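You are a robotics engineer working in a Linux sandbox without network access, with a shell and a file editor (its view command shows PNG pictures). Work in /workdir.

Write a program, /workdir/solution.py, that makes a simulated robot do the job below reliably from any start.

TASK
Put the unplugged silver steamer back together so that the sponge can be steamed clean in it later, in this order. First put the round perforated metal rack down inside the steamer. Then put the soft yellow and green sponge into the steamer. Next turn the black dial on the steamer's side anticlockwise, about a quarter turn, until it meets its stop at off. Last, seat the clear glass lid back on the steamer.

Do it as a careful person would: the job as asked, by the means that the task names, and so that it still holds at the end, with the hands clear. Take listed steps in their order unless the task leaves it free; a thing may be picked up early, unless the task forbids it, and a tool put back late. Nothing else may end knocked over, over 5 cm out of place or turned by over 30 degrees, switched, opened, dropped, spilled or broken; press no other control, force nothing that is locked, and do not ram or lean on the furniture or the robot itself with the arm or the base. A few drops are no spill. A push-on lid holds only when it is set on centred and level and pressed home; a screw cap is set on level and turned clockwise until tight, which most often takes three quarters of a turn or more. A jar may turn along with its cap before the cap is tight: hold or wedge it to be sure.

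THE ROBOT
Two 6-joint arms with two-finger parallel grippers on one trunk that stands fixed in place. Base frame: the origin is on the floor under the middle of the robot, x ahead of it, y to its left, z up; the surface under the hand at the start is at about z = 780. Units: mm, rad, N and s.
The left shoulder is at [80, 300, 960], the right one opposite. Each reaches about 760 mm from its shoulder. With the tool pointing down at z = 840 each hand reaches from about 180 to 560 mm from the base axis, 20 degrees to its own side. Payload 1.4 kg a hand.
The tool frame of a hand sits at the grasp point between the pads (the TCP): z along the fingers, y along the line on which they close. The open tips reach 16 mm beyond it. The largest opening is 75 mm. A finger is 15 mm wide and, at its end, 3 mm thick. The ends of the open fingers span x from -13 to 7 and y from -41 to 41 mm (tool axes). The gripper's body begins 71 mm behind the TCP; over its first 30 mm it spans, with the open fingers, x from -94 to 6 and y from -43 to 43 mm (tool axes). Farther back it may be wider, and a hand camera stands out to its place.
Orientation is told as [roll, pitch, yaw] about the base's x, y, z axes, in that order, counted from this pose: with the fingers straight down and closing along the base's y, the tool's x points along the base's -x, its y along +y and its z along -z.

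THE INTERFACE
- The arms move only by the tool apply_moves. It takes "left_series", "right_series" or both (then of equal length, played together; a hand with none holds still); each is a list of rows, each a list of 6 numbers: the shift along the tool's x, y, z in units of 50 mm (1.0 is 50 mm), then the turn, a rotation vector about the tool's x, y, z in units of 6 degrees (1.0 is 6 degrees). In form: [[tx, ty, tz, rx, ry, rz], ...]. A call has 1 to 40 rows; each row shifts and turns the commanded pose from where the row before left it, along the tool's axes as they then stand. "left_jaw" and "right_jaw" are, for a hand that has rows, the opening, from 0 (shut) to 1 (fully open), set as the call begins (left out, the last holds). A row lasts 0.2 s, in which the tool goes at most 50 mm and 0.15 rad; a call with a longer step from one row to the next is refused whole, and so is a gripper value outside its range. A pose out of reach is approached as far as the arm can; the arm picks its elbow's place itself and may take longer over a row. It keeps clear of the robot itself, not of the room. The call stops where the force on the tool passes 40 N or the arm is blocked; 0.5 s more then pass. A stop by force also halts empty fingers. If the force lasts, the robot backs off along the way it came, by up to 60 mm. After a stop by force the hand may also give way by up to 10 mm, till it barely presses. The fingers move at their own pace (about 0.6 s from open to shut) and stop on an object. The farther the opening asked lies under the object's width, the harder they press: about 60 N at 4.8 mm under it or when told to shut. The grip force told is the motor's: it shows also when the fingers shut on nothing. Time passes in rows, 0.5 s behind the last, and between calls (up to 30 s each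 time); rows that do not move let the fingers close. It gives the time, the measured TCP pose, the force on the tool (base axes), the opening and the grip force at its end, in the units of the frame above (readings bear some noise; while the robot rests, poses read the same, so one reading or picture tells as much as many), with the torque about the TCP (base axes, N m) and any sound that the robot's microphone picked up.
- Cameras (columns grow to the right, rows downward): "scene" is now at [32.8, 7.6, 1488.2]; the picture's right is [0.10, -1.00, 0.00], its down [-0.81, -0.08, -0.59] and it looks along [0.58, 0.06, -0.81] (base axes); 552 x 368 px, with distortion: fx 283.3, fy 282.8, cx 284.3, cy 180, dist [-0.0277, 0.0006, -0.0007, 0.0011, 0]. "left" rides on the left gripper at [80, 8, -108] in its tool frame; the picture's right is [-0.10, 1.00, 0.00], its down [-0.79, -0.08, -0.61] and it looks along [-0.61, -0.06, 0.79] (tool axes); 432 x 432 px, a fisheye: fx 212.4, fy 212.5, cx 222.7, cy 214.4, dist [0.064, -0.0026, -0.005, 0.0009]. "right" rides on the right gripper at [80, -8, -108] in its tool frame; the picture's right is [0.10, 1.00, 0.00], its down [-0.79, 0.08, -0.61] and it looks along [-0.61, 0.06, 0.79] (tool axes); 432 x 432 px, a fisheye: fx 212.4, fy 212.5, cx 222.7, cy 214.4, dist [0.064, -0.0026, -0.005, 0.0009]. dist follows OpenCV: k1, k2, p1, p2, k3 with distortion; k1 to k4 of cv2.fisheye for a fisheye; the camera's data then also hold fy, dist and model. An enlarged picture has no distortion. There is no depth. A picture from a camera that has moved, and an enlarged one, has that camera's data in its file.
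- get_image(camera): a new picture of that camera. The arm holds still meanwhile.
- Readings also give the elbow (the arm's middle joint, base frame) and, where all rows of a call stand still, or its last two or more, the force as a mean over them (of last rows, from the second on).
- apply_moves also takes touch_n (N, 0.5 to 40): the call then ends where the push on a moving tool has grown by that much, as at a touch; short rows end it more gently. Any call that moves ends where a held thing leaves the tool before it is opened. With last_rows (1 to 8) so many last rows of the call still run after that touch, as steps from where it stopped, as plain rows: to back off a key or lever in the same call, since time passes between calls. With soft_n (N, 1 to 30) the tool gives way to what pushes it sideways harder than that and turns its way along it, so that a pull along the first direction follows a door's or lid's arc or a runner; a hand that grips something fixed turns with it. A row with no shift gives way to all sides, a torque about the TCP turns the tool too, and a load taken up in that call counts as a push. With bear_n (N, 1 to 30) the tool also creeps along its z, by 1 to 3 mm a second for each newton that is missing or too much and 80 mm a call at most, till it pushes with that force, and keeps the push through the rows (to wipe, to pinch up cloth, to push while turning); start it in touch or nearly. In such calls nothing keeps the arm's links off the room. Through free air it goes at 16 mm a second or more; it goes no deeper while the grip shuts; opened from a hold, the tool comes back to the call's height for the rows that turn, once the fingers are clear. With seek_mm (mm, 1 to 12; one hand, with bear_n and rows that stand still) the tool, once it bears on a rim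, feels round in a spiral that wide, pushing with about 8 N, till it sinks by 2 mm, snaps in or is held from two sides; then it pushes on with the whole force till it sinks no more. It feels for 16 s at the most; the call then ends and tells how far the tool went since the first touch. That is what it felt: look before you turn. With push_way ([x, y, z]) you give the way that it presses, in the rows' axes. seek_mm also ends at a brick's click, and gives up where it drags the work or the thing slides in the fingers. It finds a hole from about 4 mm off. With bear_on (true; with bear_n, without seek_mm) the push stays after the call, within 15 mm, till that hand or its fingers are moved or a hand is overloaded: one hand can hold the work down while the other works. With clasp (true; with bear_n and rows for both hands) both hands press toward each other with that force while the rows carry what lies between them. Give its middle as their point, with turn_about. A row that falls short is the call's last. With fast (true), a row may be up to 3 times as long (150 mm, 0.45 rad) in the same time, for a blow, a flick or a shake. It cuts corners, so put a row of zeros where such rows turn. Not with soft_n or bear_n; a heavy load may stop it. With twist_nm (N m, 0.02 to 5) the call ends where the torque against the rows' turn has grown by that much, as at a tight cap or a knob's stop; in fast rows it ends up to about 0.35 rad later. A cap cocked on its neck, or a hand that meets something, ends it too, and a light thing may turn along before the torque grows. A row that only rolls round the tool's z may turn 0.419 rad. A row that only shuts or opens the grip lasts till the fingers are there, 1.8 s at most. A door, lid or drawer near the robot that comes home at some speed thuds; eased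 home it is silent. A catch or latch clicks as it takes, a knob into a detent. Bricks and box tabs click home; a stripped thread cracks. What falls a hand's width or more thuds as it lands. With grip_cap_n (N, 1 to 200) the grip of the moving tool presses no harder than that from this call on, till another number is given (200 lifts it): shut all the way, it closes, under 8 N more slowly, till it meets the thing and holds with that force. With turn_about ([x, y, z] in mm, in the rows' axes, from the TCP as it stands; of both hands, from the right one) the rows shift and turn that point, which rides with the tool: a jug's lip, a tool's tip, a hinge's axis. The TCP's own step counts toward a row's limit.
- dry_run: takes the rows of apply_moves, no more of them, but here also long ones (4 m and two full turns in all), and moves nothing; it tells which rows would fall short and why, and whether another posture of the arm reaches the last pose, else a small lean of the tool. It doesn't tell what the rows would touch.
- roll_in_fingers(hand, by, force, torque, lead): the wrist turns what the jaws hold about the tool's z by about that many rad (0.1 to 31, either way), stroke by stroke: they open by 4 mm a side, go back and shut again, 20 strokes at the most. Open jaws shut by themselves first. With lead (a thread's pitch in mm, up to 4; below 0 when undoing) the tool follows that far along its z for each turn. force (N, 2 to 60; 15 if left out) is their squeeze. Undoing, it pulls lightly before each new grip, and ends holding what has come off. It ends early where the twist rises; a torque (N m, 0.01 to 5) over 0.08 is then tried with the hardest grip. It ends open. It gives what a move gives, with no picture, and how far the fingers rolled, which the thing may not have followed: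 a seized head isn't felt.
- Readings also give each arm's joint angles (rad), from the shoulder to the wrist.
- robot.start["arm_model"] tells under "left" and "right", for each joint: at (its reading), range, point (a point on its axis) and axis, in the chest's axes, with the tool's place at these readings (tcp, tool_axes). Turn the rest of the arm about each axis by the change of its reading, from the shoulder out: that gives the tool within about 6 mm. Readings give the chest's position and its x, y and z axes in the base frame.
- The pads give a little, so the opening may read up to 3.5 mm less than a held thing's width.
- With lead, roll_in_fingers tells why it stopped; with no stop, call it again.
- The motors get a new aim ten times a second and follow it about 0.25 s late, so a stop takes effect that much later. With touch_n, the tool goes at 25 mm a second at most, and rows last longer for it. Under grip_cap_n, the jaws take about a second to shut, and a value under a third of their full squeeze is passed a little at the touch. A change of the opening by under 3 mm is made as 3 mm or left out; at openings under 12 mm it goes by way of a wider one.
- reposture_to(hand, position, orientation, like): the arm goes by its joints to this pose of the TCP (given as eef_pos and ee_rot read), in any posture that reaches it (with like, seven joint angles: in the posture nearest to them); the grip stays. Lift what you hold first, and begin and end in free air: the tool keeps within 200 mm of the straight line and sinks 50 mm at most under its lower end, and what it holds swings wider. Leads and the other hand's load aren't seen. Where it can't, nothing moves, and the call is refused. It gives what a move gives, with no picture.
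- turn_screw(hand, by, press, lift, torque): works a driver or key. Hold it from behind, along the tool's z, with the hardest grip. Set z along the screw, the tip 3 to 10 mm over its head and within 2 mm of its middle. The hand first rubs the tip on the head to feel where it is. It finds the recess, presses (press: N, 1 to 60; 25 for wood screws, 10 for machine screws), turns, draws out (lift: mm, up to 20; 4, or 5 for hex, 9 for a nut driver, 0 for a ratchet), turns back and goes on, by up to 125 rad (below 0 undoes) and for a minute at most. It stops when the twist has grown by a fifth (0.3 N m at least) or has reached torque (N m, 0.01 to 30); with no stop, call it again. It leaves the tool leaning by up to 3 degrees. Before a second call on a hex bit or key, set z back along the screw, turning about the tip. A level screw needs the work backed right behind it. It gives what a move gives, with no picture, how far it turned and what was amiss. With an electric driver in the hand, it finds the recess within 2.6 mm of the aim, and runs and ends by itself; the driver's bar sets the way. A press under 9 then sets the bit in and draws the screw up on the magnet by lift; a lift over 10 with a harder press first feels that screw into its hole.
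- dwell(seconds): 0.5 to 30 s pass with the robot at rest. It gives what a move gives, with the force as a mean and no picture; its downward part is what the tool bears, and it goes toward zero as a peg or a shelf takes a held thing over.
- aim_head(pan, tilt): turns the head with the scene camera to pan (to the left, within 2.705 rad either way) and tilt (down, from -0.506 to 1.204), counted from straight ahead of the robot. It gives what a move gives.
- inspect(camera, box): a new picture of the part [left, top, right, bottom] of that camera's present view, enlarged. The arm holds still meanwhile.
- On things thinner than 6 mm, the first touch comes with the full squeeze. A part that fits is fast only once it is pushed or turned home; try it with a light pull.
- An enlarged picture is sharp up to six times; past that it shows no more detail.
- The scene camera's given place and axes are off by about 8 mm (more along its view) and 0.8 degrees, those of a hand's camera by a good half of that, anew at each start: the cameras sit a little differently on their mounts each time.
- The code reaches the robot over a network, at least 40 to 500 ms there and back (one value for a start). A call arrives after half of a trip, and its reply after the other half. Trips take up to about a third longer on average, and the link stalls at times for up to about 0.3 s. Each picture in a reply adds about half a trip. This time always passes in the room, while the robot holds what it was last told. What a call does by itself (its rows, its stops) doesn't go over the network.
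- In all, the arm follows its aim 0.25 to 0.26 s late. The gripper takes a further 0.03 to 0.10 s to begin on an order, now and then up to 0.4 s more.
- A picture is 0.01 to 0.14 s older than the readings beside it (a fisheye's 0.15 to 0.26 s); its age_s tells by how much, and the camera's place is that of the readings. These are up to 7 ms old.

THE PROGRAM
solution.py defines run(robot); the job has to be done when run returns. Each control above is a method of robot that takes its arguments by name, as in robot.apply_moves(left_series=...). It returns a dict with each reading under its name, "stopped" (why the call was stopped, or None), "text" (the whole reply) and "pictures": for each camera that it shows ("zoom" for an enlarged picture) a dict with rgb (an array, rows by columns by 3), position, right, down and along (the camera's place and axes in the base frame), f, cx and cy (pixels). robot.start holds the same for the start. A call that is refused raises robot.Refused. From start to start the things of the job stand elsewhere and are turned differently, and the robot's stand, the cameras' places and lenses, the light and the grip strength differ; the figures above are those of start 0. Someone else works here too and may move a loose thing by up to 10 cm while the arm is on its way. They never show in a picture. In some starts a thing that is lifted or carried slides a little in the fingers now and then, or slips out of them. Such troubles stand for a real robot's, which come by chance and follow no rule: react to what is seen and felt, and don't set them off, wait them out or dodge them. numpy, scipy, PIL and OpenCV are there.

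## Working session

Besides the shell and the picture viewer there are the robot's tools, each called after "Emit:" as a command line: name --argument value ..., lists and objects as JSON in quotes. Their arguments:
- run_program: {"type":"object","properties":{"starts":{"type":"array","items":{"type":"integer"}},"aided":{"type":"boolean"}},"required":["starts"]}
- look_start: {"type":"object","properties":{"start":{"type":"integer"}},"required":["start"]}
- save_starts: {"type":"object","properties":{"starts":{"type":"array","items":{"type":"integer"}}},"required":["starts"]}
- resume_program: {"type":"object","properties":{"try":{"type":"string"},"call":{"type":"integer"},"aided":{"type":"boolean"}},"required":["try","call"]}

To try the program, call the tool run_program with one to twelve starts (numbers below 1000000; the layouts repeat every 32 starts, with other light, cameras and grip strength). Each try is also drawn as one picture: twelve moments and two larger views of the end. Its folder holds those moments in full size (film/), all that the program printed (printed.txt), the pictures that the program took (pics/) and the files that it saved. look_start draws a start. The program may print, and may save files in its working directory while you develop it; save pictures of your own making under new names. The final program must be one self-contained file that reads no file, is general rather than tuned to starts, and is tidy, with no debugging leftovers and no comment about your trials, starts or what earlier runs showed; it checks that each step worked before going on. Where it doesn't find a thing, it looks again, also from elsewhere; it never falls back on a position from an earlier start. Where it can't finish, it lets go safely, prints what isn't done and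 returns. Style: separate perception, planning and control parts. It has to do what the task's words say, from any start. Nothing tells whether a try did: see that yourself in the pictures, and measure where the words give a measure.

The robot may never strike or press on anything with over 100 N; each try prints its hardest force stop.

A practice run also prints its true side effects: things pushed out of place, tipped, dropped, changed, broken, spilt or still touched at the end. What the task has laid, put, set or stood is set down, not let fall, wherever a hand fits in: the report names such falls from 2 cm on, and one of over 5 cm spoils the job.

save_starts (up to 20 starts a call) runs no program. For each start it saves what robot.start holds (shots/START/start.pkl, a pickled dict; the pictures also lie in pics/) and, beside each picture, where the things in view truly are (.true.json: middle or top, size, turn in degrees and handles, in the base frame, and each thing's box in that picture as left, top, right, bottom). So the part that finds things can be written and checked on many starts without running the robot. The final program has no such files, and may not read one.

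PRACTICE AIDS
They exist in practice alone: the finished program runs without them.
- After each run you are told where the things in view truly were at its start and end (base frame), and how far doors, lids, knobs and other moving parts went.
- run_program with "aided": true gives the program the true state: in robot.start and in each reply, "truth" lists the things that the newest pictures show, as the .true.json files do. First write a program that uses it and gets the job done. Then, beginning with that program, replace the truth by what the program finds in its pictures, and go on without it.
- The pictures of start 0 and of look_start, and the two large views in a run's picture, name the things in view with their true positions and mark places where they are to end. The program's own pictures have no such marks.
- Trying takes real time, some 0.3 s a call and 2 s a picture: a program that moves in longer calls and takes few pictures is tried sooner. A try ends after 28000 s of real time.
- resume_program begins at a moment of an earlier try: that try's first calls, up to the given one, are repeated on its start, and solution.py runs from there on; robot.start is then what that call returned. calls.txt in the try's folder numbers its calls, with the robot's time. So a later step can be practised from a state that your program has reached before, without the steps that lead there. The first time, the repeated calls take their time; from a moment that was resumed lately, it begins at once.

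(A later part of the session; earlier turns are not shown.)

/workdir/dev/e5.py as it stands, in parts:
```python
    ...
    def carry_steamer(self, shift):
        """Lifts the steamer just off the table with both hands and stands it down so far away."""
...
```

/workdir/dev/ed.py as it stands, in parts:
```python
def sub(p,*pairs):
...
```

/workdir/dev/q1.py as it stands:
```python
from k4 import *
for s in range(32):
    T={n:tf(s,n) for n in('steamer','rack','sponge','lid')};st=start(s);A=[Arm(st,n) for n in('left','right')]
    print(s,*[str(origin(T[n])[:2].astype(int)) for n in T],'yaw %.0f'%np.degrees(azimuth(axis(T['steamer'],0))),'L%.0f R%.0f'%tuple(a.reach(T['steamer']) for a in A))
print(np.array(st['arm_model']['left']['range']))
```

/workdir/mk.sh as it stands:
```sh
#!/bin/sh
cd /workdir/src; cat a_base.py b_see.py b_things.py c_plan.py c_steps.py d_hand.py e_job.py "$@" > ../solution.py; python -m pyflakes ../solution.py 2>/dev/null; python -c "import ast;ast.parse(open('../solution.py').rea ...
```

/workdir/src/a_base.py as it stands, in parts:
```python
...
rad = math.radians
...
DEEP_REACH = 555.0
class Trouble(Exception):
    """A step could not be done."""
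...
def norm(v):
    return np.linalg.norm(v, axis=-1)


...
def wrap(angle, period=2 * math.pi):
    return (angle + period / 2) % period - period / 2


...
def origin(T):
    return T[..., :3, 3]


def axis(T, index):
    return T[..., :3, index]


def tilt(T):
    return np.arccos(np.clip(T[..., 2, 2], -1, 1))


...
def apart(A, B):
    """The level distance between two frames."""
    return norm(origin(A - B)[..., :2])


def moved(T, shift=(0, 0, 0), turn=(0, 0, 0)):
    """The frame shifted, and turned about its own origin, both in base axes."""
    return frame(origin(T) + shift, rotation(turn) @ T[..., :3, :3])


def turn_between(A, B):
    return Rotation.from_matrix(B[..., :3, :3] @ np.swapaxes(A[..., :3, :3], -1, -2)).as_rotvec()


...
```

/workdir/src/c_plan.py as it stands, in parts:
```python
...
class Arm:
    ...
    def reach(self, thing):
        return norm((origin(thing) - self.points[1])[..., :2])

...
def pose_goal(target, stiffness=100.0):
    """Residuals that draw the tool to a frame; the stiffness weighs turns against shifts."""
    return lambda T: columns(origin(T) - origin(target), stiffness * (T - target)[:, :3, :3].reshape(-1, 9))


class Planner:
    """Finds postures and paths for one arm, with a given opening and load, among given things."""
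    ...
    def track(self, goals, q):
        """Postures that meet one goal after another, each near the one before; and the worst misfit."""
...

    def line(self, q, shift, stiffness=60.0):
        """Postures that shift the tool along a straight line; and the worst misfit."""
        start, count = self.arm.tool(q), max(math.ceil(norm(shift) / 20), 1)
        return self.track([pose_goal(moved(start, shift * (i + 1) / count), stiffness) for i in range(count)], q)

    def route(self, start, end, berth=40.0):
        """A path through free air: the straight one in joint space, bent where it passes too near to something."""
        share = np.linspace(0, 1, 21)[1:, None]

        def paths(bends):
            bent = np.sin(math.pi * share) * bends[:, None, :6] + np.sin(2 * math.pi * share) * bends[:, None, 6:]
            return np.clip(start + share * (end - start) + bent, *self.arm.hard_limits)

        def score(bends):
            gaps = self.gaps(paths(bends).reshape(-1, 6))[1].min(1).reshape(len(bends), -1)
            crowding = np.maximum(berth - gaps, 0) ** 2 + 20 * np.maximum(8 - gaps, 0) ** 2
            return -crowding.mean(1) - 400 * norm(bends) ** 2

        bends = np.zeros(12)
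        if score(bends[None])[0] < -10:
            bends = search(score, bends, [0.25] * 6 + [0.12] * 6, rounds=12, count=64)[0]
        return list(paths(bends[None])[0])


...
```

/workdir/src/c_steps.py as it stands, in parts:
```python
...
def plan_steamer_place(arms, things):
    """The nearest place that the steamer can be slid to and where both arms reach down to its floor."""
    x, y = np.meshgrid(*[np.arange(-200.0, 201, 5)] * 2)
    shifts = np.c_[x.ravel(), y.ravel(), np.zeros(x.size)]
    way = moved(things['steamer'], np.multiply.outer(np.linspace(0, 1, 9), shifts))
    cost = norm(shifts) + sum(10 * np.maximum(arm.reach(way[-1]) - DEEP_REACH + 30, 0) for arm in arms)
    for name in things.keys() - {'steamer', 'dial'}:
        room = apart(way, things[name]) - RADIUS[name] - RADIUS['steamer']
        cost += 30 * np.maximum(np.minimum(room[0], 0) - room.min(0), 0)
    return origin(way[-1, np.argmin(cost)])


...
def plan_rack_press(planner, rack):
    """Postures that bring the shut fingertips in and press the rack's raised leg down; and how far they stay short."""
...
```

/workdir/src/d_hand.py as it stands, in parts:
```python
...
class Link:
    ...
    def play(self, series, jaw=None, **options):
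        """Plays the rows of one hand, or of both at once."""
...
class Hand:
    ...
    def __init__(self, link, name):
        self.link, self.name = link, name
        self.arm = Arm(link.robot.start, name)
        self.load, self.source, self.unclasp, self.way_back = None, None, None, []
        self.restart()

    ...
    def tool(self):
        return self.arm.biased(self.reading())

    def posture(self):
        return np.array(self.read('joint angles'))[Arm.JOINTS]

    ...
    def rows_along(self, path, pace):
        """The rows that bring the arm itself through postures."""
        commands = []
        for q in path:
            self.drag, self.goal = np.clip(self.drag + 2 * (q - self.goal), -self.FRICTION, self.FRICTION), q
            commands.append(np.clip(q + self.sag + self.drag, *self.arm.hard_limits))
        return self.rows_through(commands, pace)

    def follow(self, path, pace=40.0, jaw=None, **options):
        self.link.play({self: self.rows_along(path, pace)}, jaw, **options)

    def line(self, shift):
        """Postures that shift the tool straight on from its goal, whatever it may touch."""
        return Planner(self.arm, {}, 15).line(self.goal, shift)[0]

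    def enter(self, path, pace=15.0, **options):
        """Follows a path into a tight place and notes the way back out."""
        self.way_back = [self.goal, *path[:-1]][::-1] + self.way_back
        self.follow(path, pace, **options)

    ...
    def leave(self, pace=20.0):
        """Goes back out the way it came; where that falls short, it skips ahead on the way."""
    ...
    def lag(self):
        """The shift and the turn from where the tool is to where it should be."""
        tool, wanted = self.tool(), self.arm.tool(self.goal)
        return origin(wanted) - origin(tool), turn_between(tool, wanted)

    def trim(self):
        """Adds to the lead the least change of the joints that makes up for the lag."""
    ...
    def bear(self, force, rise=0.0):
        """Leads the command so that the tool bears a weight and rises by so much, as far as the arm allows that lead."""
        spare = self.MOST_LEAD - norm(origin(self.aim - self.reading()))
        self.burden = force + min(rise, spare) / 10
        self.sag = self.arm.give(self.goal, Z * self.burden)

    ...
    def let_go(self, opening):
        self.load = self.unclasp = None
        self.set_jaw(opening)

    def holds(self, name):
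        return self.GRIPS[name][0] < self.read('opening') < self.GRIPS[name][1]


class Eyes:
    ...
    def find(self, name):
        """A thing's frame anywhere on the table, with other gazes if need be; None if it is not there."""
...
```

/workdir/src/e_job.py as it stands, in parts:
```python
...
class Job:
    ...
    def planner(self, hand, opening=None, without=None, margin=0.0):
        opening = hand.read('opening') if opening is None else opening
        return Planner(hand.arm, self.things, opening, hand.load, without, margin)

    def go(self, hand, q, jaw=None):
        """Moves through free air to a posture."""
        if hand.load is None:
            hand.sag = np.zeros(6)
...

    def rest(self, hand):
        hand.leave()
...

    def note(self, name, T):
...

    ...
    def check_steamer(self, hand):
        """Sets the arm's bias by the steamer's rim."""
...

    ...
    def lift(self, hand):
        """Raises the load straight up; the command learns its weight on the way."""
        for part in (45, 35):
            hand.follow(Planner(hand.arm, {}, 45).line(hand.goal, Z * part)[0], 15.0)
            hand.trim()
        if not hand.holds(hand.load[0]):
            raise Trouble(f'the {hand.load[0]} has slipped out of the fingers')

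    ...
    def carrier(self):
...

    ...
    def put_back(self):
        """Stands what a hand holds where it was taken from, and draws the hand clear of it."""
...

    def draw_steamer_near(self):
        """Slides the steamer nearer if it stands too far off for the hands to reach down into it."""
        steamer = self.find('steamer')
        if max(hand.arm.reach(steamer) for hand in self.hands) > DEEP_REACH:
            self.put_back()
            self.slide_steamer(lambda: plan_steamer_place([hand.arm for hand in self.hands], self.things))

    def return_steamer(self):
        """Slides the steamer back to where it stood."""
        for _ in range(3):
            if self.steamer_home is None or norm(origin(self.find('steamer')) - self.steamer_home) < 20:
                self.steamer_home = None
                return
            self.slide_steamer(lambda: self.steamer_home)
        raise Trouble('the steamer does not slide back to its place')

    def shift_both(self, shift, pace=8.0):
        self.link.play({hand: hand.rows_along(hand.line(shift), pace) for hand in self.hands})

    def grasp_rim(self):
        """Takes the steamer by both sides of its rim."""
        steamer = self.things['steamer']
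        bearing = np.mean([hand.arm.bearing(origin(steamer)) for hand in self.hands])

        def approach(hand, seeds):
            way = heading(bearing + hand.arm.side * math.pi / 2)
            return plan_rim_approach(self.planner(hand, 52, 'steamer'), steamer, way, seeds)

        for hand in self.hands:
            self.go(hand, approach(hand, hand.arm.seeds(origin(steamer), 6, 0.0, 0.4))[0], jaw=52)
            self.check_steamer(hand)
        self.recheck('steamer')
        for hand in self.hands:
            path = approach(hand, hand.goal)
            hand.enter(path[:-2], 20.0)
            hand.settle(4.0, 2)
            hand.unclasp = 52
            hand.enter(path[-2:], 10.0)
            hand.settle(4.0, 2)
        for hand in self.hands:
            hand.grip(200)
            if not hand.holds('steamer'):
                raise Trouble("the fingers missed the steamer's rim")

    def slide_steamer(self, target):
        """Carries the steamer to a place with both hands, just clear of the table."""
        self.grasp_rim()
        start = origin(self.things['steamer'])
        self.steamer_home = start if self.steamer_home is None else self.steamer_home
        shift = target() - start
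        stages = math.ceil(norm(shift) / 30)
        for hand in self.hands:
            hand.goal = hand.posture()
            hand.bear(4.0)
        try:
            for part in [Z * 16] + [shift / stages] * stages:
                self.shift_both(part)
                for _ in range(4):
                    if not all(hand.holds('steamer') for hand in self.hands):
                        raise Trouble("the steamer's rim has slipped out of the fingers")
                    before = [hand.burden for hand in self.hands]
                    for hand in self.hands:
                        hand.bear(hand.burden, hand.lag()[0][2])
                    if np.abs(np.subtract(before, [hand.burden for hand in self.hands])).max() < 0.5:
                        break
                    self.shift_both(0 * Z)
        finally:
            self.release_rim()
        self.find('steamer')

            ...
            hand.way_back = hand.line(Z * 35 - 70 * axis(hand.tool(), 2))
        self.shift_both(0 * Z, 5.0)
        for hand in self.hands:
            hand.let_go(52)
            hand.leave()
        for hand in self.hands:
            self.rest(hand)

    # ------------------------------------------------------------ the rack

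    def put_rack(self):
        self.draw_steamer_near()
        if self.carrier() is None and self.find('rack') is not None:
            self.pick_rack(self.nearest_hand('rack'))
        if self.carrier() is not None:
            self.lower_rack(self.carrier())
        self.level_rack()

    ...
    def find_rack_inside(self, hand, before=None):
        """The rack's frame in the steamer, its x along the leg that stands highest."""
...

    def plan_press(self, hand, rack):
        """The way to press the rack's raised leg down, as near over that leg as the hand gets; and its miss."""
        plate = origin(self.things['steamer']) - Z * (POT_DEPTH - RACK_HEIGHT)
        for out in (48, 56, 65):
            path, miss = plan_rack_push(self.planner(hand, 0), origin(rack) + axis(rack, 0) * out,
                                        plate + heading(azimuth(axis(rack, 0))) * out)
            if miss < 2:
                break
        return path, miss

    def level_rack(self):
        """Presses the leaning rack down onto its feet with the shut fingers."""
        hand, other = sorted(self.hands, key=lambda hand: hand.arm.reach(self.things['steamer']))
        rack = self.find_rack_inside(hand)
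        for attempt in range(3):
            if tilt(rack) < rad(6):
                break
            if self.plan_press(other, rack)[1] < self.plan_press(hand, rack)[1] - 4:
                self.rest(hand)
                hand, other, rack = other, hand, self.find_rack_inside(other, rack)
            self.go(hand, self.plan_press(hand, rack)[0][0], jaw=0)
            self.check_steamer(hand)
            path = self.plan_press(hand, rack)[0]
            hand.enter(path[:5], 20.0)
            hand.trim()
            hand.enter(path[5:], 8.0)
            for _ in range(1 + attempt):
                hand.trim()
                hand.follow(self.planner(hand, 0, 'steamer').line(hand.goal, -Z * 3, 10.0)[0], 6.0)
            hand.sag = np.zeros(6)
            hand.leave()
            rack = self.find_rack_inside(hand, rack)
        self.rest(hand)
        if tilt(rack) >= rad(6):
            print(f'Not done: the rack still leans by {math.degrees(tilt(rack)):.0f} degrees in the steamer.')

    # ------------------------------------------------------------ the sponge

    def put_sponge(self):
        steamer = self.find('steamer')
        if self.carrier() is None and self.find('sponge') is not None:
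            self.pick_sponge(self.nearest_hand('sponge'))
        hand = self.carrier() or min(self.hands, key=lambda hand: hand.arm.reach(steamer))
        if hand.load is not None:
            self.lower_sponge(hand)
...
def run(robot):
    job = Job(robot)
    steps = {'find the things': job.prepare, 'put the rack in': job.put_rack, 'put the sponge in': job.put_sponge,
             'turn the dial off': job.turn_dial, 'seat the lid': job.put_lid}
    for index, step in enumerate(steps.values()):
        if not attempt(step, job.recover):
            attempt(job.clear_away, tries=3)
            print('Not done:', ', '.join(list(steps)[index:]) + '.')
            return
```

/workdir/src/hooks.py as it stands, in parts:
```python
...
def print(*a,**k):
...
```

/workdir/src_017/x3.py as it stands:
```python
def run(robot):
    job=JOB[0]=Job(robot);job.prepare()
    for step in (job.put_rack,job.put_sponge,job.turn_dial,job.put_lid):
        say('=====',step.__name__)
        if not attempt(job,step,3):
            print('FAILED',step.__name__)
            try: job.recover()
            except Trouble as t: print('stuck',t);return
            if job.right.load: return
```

View /workdir/dev/v.png

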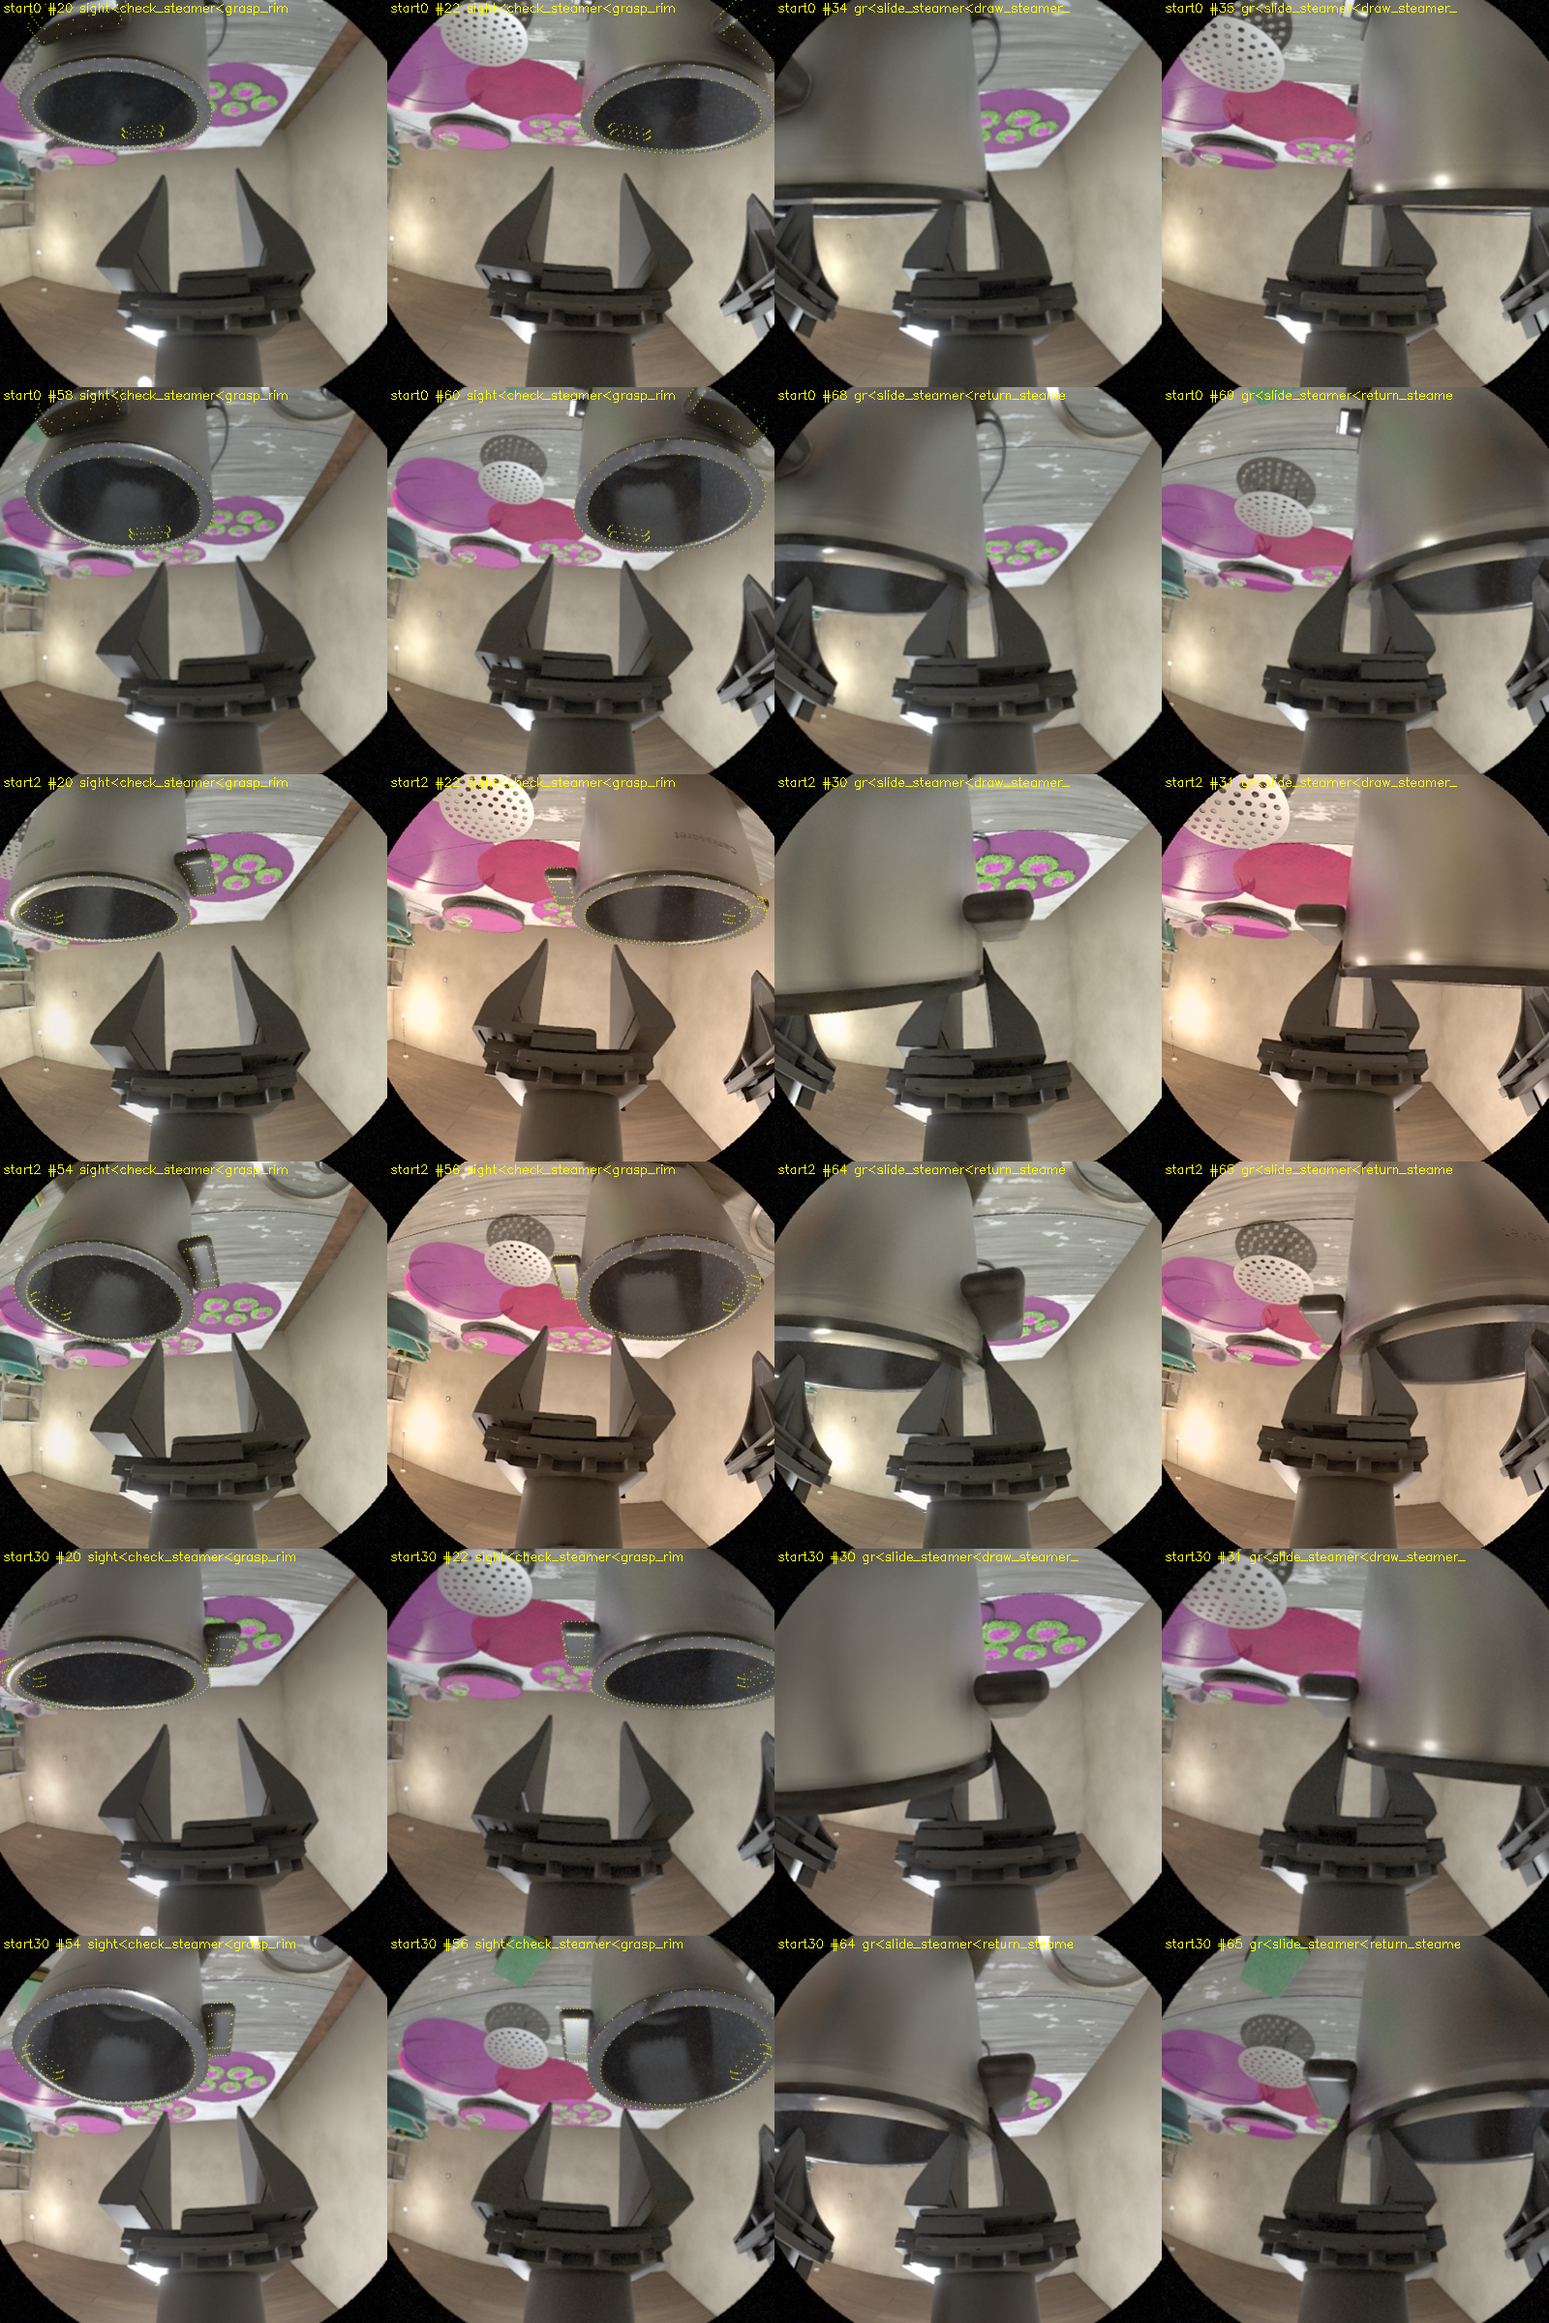

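```bash
cd /workdir/dev; python q1.py | head -32; cat k8.py; cat k4.py | head -20; cat k5.py
```

```text
0 [607  17] [ 671 -267] [ 418 -193] [428 296] yaw -98 L598 R615
1 [415 -40] [ 475 -319] [ 307 -412] [475 238] yaw -98 L477 R424
2 [648 -15] [ 653 -278] [ 390 -214] [419 298] yaw -176 L649 R635
3 [503   0] [ 512 -278] [ 310 -330] [479 284] yaw -180 L519 R518
4 [553 -50] [ 578 -312] [ 312 -297] [487 233] yaw -180 L588 R547
5 [489  51] [ 626 -222] [ 434 -249] [386 353] yaw -104 L479 R539
6 [492 -13] [ 502 -279] [ 319 -213] [488 299] yaw 171 L517 R502
7 [420 -73] [ 547 -332] [ 352 -373] [405 206] yaw -98 L505 R424
8 [468 -57] [ 575 -337] [ 418 -398] [408 250] yaw 179 L527 R471
9 [530  38] [ 581 -235] [ 323 -331] [411 318] yaw -103 L521 R563
10 [526 -24] [ 620 -304] [ 333 -280] [443 293] yaw -109 L551 R524
11 [581 -26] [ 672 -274] [ 364 -299] [525 295] yaw -177 L598 R571
12 [594 -11] [ 643 -277] [ 442 -279] [438 294] yaw -114 L601 R590
13 [445 -47] [ 597 -358] [ 321 -351] [374 239] yaw 128 L504 R458
14 [591  -8] [ 623 -272] [ 351 -219] [460 304] yaw 170 L597 R589
15 [587  40] [ 628 -262] [ 406 -247] [411 327] yaw -162 L570 R610
16 [603  50] [ 626 -234] [ 340 -209] [394 334] yaw -180 L580 R629
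17 [607  11] [ 662 -306] [ 509 -347] [494 290] yaw -180 L601 R612
18 [603  50] [ 628 -223] [ 422 -299] [372 300] yaw -180 L580 R629
19 [589 -69] [ 645 -337] [ 474 -373] [398 248] yaw -165 L629 R559
20 [591  44] [ 633 -245] [ 483 -219] [424 334] yaw 179 L571 R616
21 [603   0] [ 611 -284] [ 355 -220] [355 227] yaw -180 L603 R603
22 [549  -9] [ 604 -294] [ 336 -316] [442 296] yaw -105 L562 R552
23 [626  26] [ 616 -226] [ 374 -233] [416 350] yaw 179 L611 R636
24 [567 -51] [ 615 -326] [ 410 -355] [546 261] yaw -177 L600 R559
25 [503   0] [ 527 -284] [ 304 -359] [260 238] yaw -180 L519 R532
26 [486 -21] [ 640 -270] [ 492 -278] [372 294] yaw -119 L517 R493
27 [553  50] [ 572 -214] [ 354 -217] [479 351] yaw -180 L535 R588
28 [500 -27] [ 574 -294] [ 280 -190] [546 304] yaw -173 L532 R512
29 [653 100] [ 689 -141] [ 484 -241] [424 396] yaw -180 L607 R699
30 [653   0] [ 694 -281] [ 481 -225] [427 286] yaw -180 L647 R647
31 [565  51] [ 615 -231] [ 376 -314] [406 343] yaw -179 L545 R599
from k4 import *
globals().update(load('a_base.py','b_see.py','b_things.py','c_plan.py','c_steps.py','d_hand.py'))
exec(open('/workdir/src/hooks.py').read().split('def describe')[1].join(['def describe','']).split('def thing')[0])
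A=[Arm(start(0),n) for n in('left','right')]
for p in[(420,-73),(445,-47),(500,0),(490,50),(526,-24),(520,20),(540,0),(540,40),(550,-50),(553,50),(570,40),(570,0),(600,50)]:
    S=frame([*p,1020.],rotation(Z*math.pi));o=[]
    for hi in(-35,-55,-75):
        R=frame(origin(S)-Z*126,rotation(Z*rad(hi))@rotation(-Y*rad(45)));P=Planner(A[0],{'steamer':S},0)
        path,m=plan_rack_press(P,R);T=A[0].tool(path[-1]);e=origin(T)+15*axis(T,2)-origin(S)
        o.append('%3.0f r%2.0f a%3.0f %-14s'%(m,norm(e[:2]),np.degrees(azimuth(e))-hi,'['+describe(T).split('][')[1]))
    a=A[1];h=rack_hold(a,rad(35),rad(25));q,m=plan_rack_entry(Planner(a,{'steamer':S},3,('rack',h)));R=a.tool(q[-1])@h
    h=sponge_hold(rad(70));q,m2=plan_sponge_entry(Planner(a,{'steamer':S},68,('sponge',h)));G=a.tool(q[-1])@h
    print('%-10s L%.0f R%.0f'%(p,A[0].reach(S),a.reach(S)),*o,'| rack %.0f t%.0f hi%.0f'%(m,np.degrees(tilt(R)),np.degrees(azimuth(-axis(R,2)))),'sp %.0f t%.0f z%.0f'%(m2,np.degrees(tilt(G)),origin(G)[2]))
from lib import *
import time
globals().update(load('a_base.py','b_see.py','b_things.py','c_plan.py','c_steps.py'))
def tf(s,name):
    t=truth(s,name);c=np.array(t['centre'],float)
    if name=='sponge':
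        k=np.array(t['corners'])[:,:2];e=k[1]-k[0];f=k[2]-k[1];yaw=azimuth(e if norm(e)>norm(f) else f)
    else: yaw=rad(t['yaw']+{'steamer':-90,'rack':17.2,'lid':0}[name])
    return frame([c[0],c[1],RESTING_Z[name]],rotation(Z*yaw))
if __name__=='__main__':
  for s in range(32):
    T={n:tf(s,n) for n in('steamer','rack','sponge','lid')}
    st=start(s);A={n:Arm(st,n) for n in('left','right')}
    d={n:norm((origin(T['steamer'])-A[n].points[1])[:2]) for n in A}
    o=[]
    for slant in(35,55):
        h=rack_hold(rad(slant),rad(25));P=Planner(A['right'],{'steamer':T['steamer']},3,('rack',h));p,m=plan_rack_entry(P,h);R=A['right'].tool(p[-1])@h
        o.append('%3.0f/%3.0f'%(m,apart(R,T['steamer'])))
    h=sponge_hold(rad(70));P=Planner(A['right'],{'steamer':T['steamer']},68,('sponge',h));p,m=plan_sponge_entry(P,h,900);R=A['right'].tool(p[-1])@h
    print(s,*[str(origin(T[n])[:2].astype(int)) for n in T],'R%.0f L%.0f'%(d['right'],d['left']),*o,'sp %.0f/%.0f'%(m,apart(R,T['steamer'])),flush=True)
from k4 import *
globals().update(load('a_base.py','b_see.py','b_things.py','c_plan.py','c_steps.py','d_hand.py','hooks.py'))
import builtins;print=builtins.print
def true_things(s):
    T={n:tf(s,n) for n in('steamer','rack','sponge','lid')}
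    c=np.array(truth(s,'dial')['centre']) if any(x['name'].endswith('dial') for c in('left','right','scene') for x in json.load(open(f'/workdir/shots/{s%32}/pics/000_{c}.true.json'))['things']) else None
    d=T['steamer']@DIAL
    # the truth's centre includes the dial: shift back
    T['steamer']=moved(T['steamer'],-axis(T['steamer'],0)*0)
    return T
if __name__=='__main__':
  for s in map(int,sys.argv[1:]) if sys.argv[1:] else range(32):
    T=true_things(s);d=T['steamer']@DIAL;st=start(s)
    print(s,origin(d)[:2].round(),'az %.0f'%np.degrees(azimuth(-axis(d,2))),end=' ')
    for n in('right','left'):
        A=Arm(st,n);P=Planner(A,{k:T[k] for k in('steamer','lid')},24);a,b,m=plan_dial(P,d,0.0)
        print('|',n[0],'%.0f'%m,*['['+describe(A.tool(q)).split('][')[1] for q in(b[0],b[5],b[-1])],end=' ')
        if sys.argv[1:]:
            print()
            for q,t in zip(b,np.linspace(0,rad(102),11)):
                Tq,g=P.gaps(q[None]);print('    ',np.degrees(q).round(),dial_goal(d,t)(Tq)[0].round(),'gap %.0f at %d/%d'%(g.min(),g.argmin(),g.size))
    print()
```

```bash
cd /workdir/dev; cp -r ../src ../src_024; cat > e9.py <<'EOF'
from ed import sub
sub('c_plan.py',
(('    def line(self, q, shift, stiffness=60.0):','    def route('),'''    def line(self, q, shift, turn=0.0, stiffness=60.0):
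        """Postures that shift the tool along a straight line and turn it about the vertical; and the worst misfit."""
        start, count = self.arm.tool(q), max(math.ceil(norm(shift) / 20), 1)
        shares = np.arange(1, count + 1) / count
        return self.track([pose_goal(moved(start, shift * share, Z * turn * share), stiffness) for share in shares], q)

'''))
sub('c_steps.py',
('The nearest place that the steamer can be slid to and','The nearest frame that the steamer can be carried to and'),
('return origin(way[-1, np.argmin(cost)])','return way[-1, np.argmin(cost)]'))
sub('d_hand.py',
('''    def line(self, shift):''','''    def line(self, shift, turn=0.0, stiffness=60.0):'''),
('.line(self.goal, shift)[0]','.line(self.goal, shift, turn, stiffness)[0]'),
('''self.load, self.source, self.unclasp, self.way_back = None, None, None, []
''','''self.load, self.source, self.unclasp = None, None, None
        self.way_back, self.burden = [], 0.0
'''))
sub('e_job.py',
('hand.follow(Planner(hand.arm, {}, 45).line(hand.goal, Z * part)[0], 15.0)','hand.follow(hand.line(Z * part), 15.0)'),
(('    def draw_steamer_near(self):','    def grasp_rim(self):'),'''    def draw_steamer_near(self):
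        """Carries the steamer nearer if it stands too far off for the hands to reach down into it."""
        steamer = self.find('steamer')
        if max(hand.arm.reach(steamer) for hand in self.hands) > DEEP_REACH:
            self.put_back()
            self.carry_steamer(plan_steamer_place([hand.arm for hand in self.hands], self.things))

    def return_steamer(self):
        """Carries the steamer back to where it stood."""
        for slack in (20, 30, 40):
            if self.steamer_home is None:
                return
            steamer = self.find('steamer')
            if apart(steamer, self.steamer_home) < slack and norm(turn_between(steamer, self.steamer_home)) < rad(slack / 2):
                self.steamer_home = None
                return
            self.carry_steamer(self.steamer_home)
        raise Trouble('the steamer does not go back to its place')

    def between_hands(self):
        return np.mean([origin(hand.tool()) for hand in self.hands], 0)

    def shift_both(self, shift, turn=0.0, pace=8.0):
        """Moves both hands as one, turning them about the point between them."""
        middle = self.between_hands()
        paths = {hand: hand.line(shift + np.cross(Z * turn, origin(hand.tool()) - middle), turn) for hand in self.hands}
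        self.link.play({hand: hand.rows_along(path, pace) for hand, path in paths.items()})

'''),
(('    def slide_steamer(self, target):','    # ------------------------------------------------------------ the rack'),'''    def carry_steamer(self, target):
        """Carries the steamer to a frame with both hands, just clear of the table."""
        self.grasp_rim()
        start, grasp = self.things['steamer'], self.between_hands()
        if self.steamer_home is None:
            self.steamer_home = start
        shift, turn = origin(target - start), wrap(turn_between(start, target)[2], math.pi)
        stages = math.ceil(max(norm(shift), 200 * abs(turn), 1) / 30)
        for hand in self.hands:
            hand.goal = hand.posture()
            hand.bear(4.0)
        try:
            for stage in [(Z * 16, 0.0)] + [(shift / stages, turn / stages)] * stages:
                self.shift_both(*stage)
                self.bear_steamer()
        finally:
            self.note('steamer', moved(start, self.between_hands() - grasp))
            self.release_rim()
        self.find('steamer')

    def bear_steamer(self):
        """Shares the steamer's weight out so that both hands are at their height."""
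        for _ in range(4):
            if not all(hand.holds('steamer') for hand in self.hands):
                raise Trouble("the steamer's rim has slipped out of the fingers")
            before = np.array([hand.burden for hand in self.hands])
            for hand in self.hands:
                hand.bear(hand.burden, hand.lag()[0][2])
            if np.abs(before - [hand.burden for hand in self.hands]).max() < 0.5:
                return
            self.shift_both(0 * Z)

    def release_rim(self):
        """Sets the steamer down and draws both hands clear of it."""
        for hand in self.hands:
            hand.sag = np.zeros(6)
        self.shift_both(-16 * Z, pace=5.0)
        for hand in self.hands:
            hand.goal = hand.posture()
            hand.way_back = hand.line(Z * 35 - 70 * axis(hand.tool(), 2))
        self.shift_both(0 * Z, pace=5.0)
        for hand in self.hands:
            hand.let_go(52)
            hand.leave()
        for hand in self.hands:
            self.rest(hand)

'''),
(('    def plan_press(self, hand, rack):','    # ------------------------------------------------------------ the sponge'),'''    def level_rack(self):
        """Presses the leaning rack down onto its feet with the shut fingers."""
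        hand, other = self.hands
        rack = self.find_rack_inside(hand)
        for attempt in range(4):
            if tilt(rack) < rad(6):
                break
            path, short = plan_rack_press(self.planner(hand, 0), rack)
            if short > 3 and plan_rack_press(self.planner(other, 0), rack)[1] < short - 8:
                self.rest(hand)
                hand, other, rack = other, hand, self.find_rack_inside(other, rack)
                path = plan_rack_press(self.planner(hand, 0), rack)[0]
            self.go(hand, path[0], jaw=0)
            hand.enter(path[1:5], 20.0)
            hand.trim()
            hand.enter(path[5:], 8.0)
            for _ in range(1 + attempt):
                hand.trim()
                hand.follow(hand.line(-Z * 3, stiffness=10.0), 6.0)
            hand.sag = np.zeros(6)
            hand.leave()
            rack = self.find_rack_inside(hand, rack)
        self.rest(hand)
        if tilt(rack) >= rad(6):
            print(f'Not done: the rack still leans by {math.degrees(tilt(rack)):.0f} degrees in the steamer.')

'''),
("""        steamer = self.find('steamer')
        if self.carrier() is None and self.find('sponge')""","""        self.draw_steamer_near()
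        steamer = self.things['steamer']
        if self.carrier() is None and self.find('sponge')"""),
("""             'turn the dial off': job.turn_dial, 'seat the lid': job.put_lid}""","""             'put the steamer back': job.return_steamer, 'turn the dial off': job.turn_dial, 'seat the lid': job.put_lid}"""),
)
EOF
python e9.py; cd ..; grep -n "line(" src/*.py | grep -v "def " | cut -c1-170; cat src/x5.py; ./mk.sh hooks.py x3.py
```

```text
src/b_things.py:78:          'sponge': Shape(sponge_outline(), sponge_outline(), sponge_colour, math.pi, 10),
src/b_things.py:93:    seen, support = fit(view, finger_outline(opening), tool, 6.0, 6.0, 0.0)
src/c_steps.py:26:        way, worst = planner.line(q, -back * axis(planner.arm.tool(q), 2) + up * Z)
src/c_steps.py:57:    return planner.line(q, Z * 35 - 70 * axis(planner.arm.tool(q), 2))[0][::-1] + [q]
src/c_steps.py:98:    return planner.line(grasp, -RACK_STAND_OFF * unit(axis(planner.arm.tool(grasp), 2) * [1, 1, 0]))[0][::-1] + [grasp]
src/d_hand.py:96:        return Planner(self.arm, {}, 15).line(self.goal, shift, turn, stiffness)[0]
src/e_job.py:72:            hand.follow(hand.line(Z * part), 15.0)
src/e_job.py:108:        hand.follow(planner.line(hand.goal, -75 * axis(hand.tool(), 2))[0], 15.0)
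src/e_job.py:122:            hand.follow(self.planner(hand).line(hand.goal, Z * 90)[0])
src/e_job.py:171:        paths = {hand: hand.line(shift + np.cross(Z * turn, origin(hand.tool()) - middle), turn) for hand in self.hands}
src/e_job.py:238:            hand.way_back = hand.line(Z * 35 - 70 * axis(hand.tool(), 2))
src/e_job.py:261:        self.go(hand, self.planner(hand, 40).line(ready, Z * 70)[0][-1], jaw=40)
src/e_job.py:285:        hand.follow(planner.line(hand.goal, Z * (2 + 70 * dip))[0], 3.0, jaw=0, grip_cap_n=200)
src/e_job.py:302:        hand.follow(self.planner(hand, without='steamer').line(hand.goal, -Z * 8)[0], 6.0)
src/e_job.py:343:                hand.follow(hand.line(-Z * 3, stiffness=10.0), 6.0)
src/e_job.py:440:        self.go(hand, planner.line(plan_dial(planner, dial, turn)[0][0], away)[0][-1])
src/e_job.py:456:        hand.way_back = planner.line(hand.goal, axis(dial, 2) * 30 + Z * 8)[0]
src/e_job.py:457:        hand.way_back += planner.line(hand.way_back[-1], away)[0]
src/e_job.py:502:            return planner.line(grasp, Z * 10 - 45 * axis(hand.arm.tool(grasp), 2))[0][::-1] + [grasp]
src/e_job.py:543:        hand.follow(free.line(hand.goal, Z * 25 - 60 * axis(hand.tool(), 2))[0], 15.0)
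src/x1.py:9:        P=Planner(h.arm,{},75);up,_=P.line(h.goal,Z*90);h.follow(up+P.route(up[-1],plan_rest(h.arm)))
src/x2.py:5:        h=Hand(link,n);P=Planner(h.arm,{},75);up,_=P.line(h.goal,Z*200);h.follow(up);s=h.arm.side
src/x5.py:9:    hand.let_go(40);hand.follow(hand.line(Z*30-60*axis(hand.tool(),2)),12.0);job.rest(hand)
def run(robot):
    job=JOB[0]=Job(robot);job.prepare();job.find('rack');S=job.find('steamer')
    hand=job.hands[1];job.pick_rack(hand);hand.arm.forget_bias()
    def plan(lift,seeds): return job.planner(hand,3,'steamer').posture(held(hand.load[1],level_goal(origin(S)+Z*lift)),seeds)[0]
    job.go(hand,plan(100,hand.goal))
    for lift in(80,50,35):
        hand.settle(4.0);job.weigh(hand,'rack',30,.15,30,turned=True);hand.follow([plan(lift,hand.goal)],8.0)
    hand.settle();job.weigh(hand,'rack',10,.1,10)
    hand.let_go(40);hand.follow(hand.line(Z*30-60*axis(hand.tool(),2)),12.0);job.rest(hand)
    job.find_rack_inside(hand);job.rest(hand)
```

```bash
cd /workdir/dev; cat > e9.py <<'EOF'
from ed import sub
sub('e_job.py',
(('    def draw_steamer_near(self):','    def between_hands(self):'),'''    def draw_steamer_near(self):
        """Carries the steamer nearer if it stands too far off for the hands to reach down into it."""
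        arms = [hand.arm for hand in self.hands]
        steamer = self.find('steamer')
        if max(arm.reach(steamer) for arm in arms) > DEEP_REACH:
            self.put_back()
            target = plan_steamer_place(arms, self.things)
            if apart(target, steamer) > 15:
                self.carry_steamer(target)

    def return_steamer(self):
        """Carries the steamer back to where it stood."""
        def is_home(steamer):
            return apart(steamer, self.steamer_home) < 30 and norm(turn_between(steamer, self.steamer_home)) < rad(15)

        if self.steamer_home is not None and not is_home(self.find('steamer')):
            self.carry_steamer(self.steamer_home)
            if not is_home(self.things['steamer']):
                raise Trouble('the steamer is not back in its place')

'''),
('''            self.go(hand, path[0], jaw=0)
            hand.enter(path[1:5], 20.0)
''','''            self.go(hand, path[0], jaw=0)
            with contextlib.suppress(Trouble):
                self.check_steamer(hand)
                path = plan_rack_press(self.planner(hand, 0), rack)[0]
            hand.enter(path[:5], 20.0)
'''))
EOF
python e9.py; cd ..; ./mk.sh hooks.py x3.py; cat src/x3.py
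```

```text
_attempt=attempt
def attempt(step,*a,**k):
    JOB[0]=step.__self__;say('=====',step.__name__)
    return _attempt(step,*a,**k)
```

Emit:
run_program --starts '[32,34,43,49,53,55,61,62]' --aided true

```text
start 32: the program ran to its end; ended at 556 s after 255 calls; force stops 0; side effects: sponge was let fall 3 cm into its place; picture: runs/025_start32/film.png
truly, at the start (base frame, mm): steaming rack middle [671.0, -267.0, 810.0], turned -23.0 degrees; food steamer middle [607.0, 17.0, 900.0], turned -8.0 degrees; sponge middle [418.0, -193.0, 796.0]; food steamer heat dial middle [591.0, -97.0, 832.0], turned to 120.0 degrees (shut 210.0, open 0.0); food steamer lid middle [428.0, 296.0, 811.0], turned 19.0 degrees
truly, at the end (base frame, mm): food steamer middle [609.0, 20.0, 900.0], turned -5.0 degrees; food steamer heat dial middle [599.0, -95.0, 832.0], turned to 210.0 degrees (shut 210.0, open 0.0); food steamer lid middle [608.0, 20.0, 1045.0], turned -42.0 degrees
truly, parts that move: food steamer heat dial turns from 210 (shut) to 0 (open) degrees: 120 at the start, 120 to 210 on the way, 210 at the end
put_rack: a move fell short: out of reach
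turn_dial: the fingers missed the dial's bar

start 34: the program ran to its end; ended at 640 s after 256 calls; force stops 0; side effects: none; picture: runs/025_start34/film.png
truly, at the start (base frame, mm): steaming rack middle [653.0, -278.0, 810.0], turned -110.0 degrees; food steamer middle [648.0, -15.0, 900.0], turned -86.0 degrees; sponge middle [390.0, -214.0, 796.0]; food steamer heat dial middle [533.0, -23.0, 832.0], turned to 120.0 degrees (shut 210.0, open 0.0); food steamer lid middle [419.0, 298.0, 811.0], turned 168.0 degrees
truly, at the end (base frame, mm): food steamer middle [627.0, -12.0, 900.0], turned -85.0 degrees; food steamer heat dial middle [512.0, -23.0, 832.0], turned to 210.0 degrees (shut 210.0, open 0.0); food steamer lid middle [625.0, -9.0, 1045.0], turned 101.0 degrees
truly, parts that move: food steamer heat dial turns from 210 (shut) to 0 (open) degrees: 120 at the start, 118.9 to 210 on the way, 210 at the end
return_steamer: a move fell short: stopped in row 2 (left hand): the arm was blocked; the commanded pose is now the measured one

start 43: the program ran to its end; ended at 509 s after 222 calls; force stops 0; side effects: none; picture: runs/025_start43/film.png
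truly, at the start (base frame, mm): steaming rack middle [672.0, -274.0, 810.0], turned 171.0 degrees; food steamer middle [581.0, -26.0, 900.0], turned -87.0 degrees; sponge middle [364.0, -299.0, 796.0]; food steamer heat dial middle [466.0, -33.0, 832.0], turned to 120.0 degrees (shut 210.0, open 0.0); food steamer lid middle [525.0, 295.0, 811.0], turned 21.0 degrees
truly, at the end (base frame, mm): food steamer middle [584.0, -24.0, 900.0], turned -86.0 degrees; food steamer heat dial middle [469.0, -33.0, 832.0], turned to 209.8 degrees (shut 210.0, open 0.0); food steamer lid middle [580.0, -22.0, 1045.0], turned -10.0 degrees
truly, parts that move: food steamer heat dial turns from 210 (shut) to 0 (open) degrees: 120 at the start, 119.2 to 210 on the way, 209.8 at the end

start 49: the program ran to its end; ended at 563 s after 242 calls; force stops 0; side effects: none; picture: runs/025_start49/film.png
truly, at the start (base frame, mm): steaming rack middle [662.0, -306.0, 810.0], turned 3.0 degrees; food steamer middle [607.0, 11.0, 900.0], turned -90.0 degrees; sponge middle [509.0, -347.0, 796.0]; food steamer heat dial middle [492.0, 11.0, 832.0], turned to 120.0 degrees (shut 210.0, open 0.0); food steamer lid middle [494.0, 290.0, 811.0], turned 172.0 degrees
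truly, at the end (base frame, mm): food steamer middle [604.0, 13.0, 900.0], turned -88.0 degrees; food steamer heat dial middle [489.0, 8.0, 832.0], turned to 209.8 degrees (shut 210.0, open 0.0); food steamer lid middle [602.0, 14.0, 1045.0], turned 118.0 degrees
truly, parts that move: food steamer heat dial turns from 210 (shut) to 0 (open) degrees: 120 at the start, 117.5 to 210 on the way, 209.8 at the end

start 53: the program ran to its end; ended at 640 s after 258 calls; force stops 0; side effects: none; picture: runs/025_start53/film.png
truly, at the start (base frame, mm): steaming rack middle [611.0, -284.0, 810.0], turned 34.0 degrees; food steamer middle [603.0, 0.0, 900.0], turned -90.0 degrees; sponge middle [355.0, -220.0, 796.0]; food steamer heat dial middle [488.0, 0.0, 832.0], turned to 120.0 degrees (shut 210.0, open 0.0); food steamer lid middle [355.0, 227.0, 811.0], turned 95.0 degrees; net mat middle [747.0, -542.0, 782.0], its own corners [[898.0, -680.0, 783.0], [901.0, -407.0, 781.0], [612.0, -389.0, 781.0], [593.0, -677.0, 782.0]], 100% lying open
truly, at the end (base frame, mm): food steamer middle [606.0, -2.0, 900.0], turned -90.0 degrees; food steamer heat dial middle [491.0, -3.0, 832.0], turned to 210.0 degrees (shut 210.0, open 0.0); food steamer lid middle [604.0, -1.0, 1045.0], turned 161.0 degrees
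truly, parts that move: food steamer heat dial turns from 210 (shut) to 0 (open) degrees: 120 at the start, 120 to 210 on the way, 210 at the end

start 55: the program ran to its end; ended at 823 s after 349 calls; force stops 0; side effects: steamer plug tipped; picture: runs/025_start55/film.png
truly, at the start (base frame, mm): steaming rack middle [616.0, -226.0, 810.0], turned 169.0 degrees; food steamer middle [626.0, 26.0, 900.0], turned -91.0 degrees; sponge middle [374.0, -233.0, 796.0]; food steamer heat dial middle [511.0, 28.0, 832.0], turned to 120.0 degrees (shut 210.0, open 0.0); food steamer lid middle [416.0, 350.0, 811.0], turned -2.0 degrees; net mat middle [747.0, -492.0, 782.0], its own corners [[898.0, -630.0, 783.0], [901.0, -357.0, 781.0], [612.0, -339.0, 781.0], [593.0, -627.0, 782.0]], 100% lying open
truly, at the end (base frame, mm): steaming rack middle [630.0, 6.0, 865.0], turned 180.0 degrees; food steamer middle [630.0, 6.0, 900.0], turned -97.0 degrees; sponge middle [605.0, -12.0, 911.0]; food steamer heat dial middle [516.0, 21.0, 832.0], turned to 210.0 degrees (shut 210.0, open 0.0); food steamer lid middle [416.0, 316.0, 811.0], turned -89.0 degrees
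truly, parts that move: food steamer heat dial turns from 210 (shut) to 0 (open) degrees: 120 at the start, 118.6 to 210 on the way, 210 at the end
put_rack: a move fell short: stopped in row 8 (left hand): the arm was blocked; the commanded pose is now the measured one
put_rack: a move fell short: stopped in row 8 (left hand): the arm was blocked; the commanded pose is now the measured one
put_lid: a move fell short: stopped in row 7 (left hand): the arm was blocked; the commanded pose is now the measured one
put_lid: a move fell short: stopped in row 6 (left hand): the arm was blocked; the commanded pose is now the measured one
put_lid: a move fell short: stopped in row 6 (left hand): the arm was blocked; the commanded pose is now the measured one
put_lid: a move fell short: stopped in row 6 (left hand): the arm was blocked; the commanded pose is now the measured one
put_lid: a move fell short: stopped in row 6 (left hand): the arm was blocked; the commanded pose is now the measured one
put_lid: a move fell short: stopped in row 7 (left hand): the arm was blocked; the commanded pose is now the measured one
Not done: seat the lid.

start 61: the program ran to its end; ended at 752 s after 318 calls; force stops 0; side effects: sponge was let fall 3 cm into its place; picture: runs/025_start61/film.png
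truly, at the start (base frame, mm): steaming rack middle [689.0, -141.0, 810.0], turned 169.0 degrees; food steamer middle [653.0, 100.0, 900.0], turned -90.0 degrees; sponge middle [484.0, -241.0, 796.0]; food steamer heat dial middle [538.0, 100.0, 832.0], turned to 120.0 degrees (shut 210.0, open 0.0); food steamer lid middle [424.0, 396.0, 811.0], turned -60.0 degrees; net mat middle [797.0, -442.0, 782.0], its own corners [[948.0, -580.0, 783.0], [951.0, -307.0, 781.0], [662.0, -289.0, 781.0], [643.0, -577.0, 782.0]], 100% lying open
truly, at the end (base frame, mm): food steamer middle [632.0, 92.0, 900.0], turned -87.0 degrees; food steamer heat dial middle [517.0, 86.0, 832.0], turned to 209.8 degrees (shut 210.0, open 0.0); food steamer lid middle [632.0, 92.0, 1045.0], turned -130.0 degrees
truly, parts that move: food steamer heat dial turns from 210 (shut) to 0 (open) degrees: 120 at the start, 118.7 to 210 on the way, 209.8 at the end
return_steamer: the steamer is not back in its place
return_steamer: a move fell short: stopped in row 6 (right hand): the arm was blocked; the commanded pose is now the measured one

start 62: the program ran to its end; ended at 511 s after 229 calls; force stops 0; side effects: none; picture: runs/025_start62/film.png
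truly, at the start (base frame, mm): steaming rack middle [694.0, -281.0, 810.0], turned 11.0 degrees; food steamer middle [653.0, 0.0, 900.0], turned -90.0 degrees; sponge middle [481.0, -225.0, 796.0]; food steamer heat dial middle [538.0, 0.0, 832.0], turned to 120.0 degrees (shut 210.0, open 0.0); food steamer lid middle [427.0, 286.0, 811.0], turned -173.0 degrees
truly, at the end (base frame, mm): food steamer middle [625.0, 3.0, 900.0], turned -85.0 degrees; food steamer heat dial middle [510.0, -7.0, 832.0], turned to 209.9 degrees (shut 210.0, open 0.0); food steamer lid middle [624.0, 4.0, 1045.0], turned 131.0 degrees
truly, parts that move: food steamer heat dial turns from 210 (shut) to 0 (open) degrees: 120 at the start, 118.7 to 210 on the way, 209.9 at the end
```

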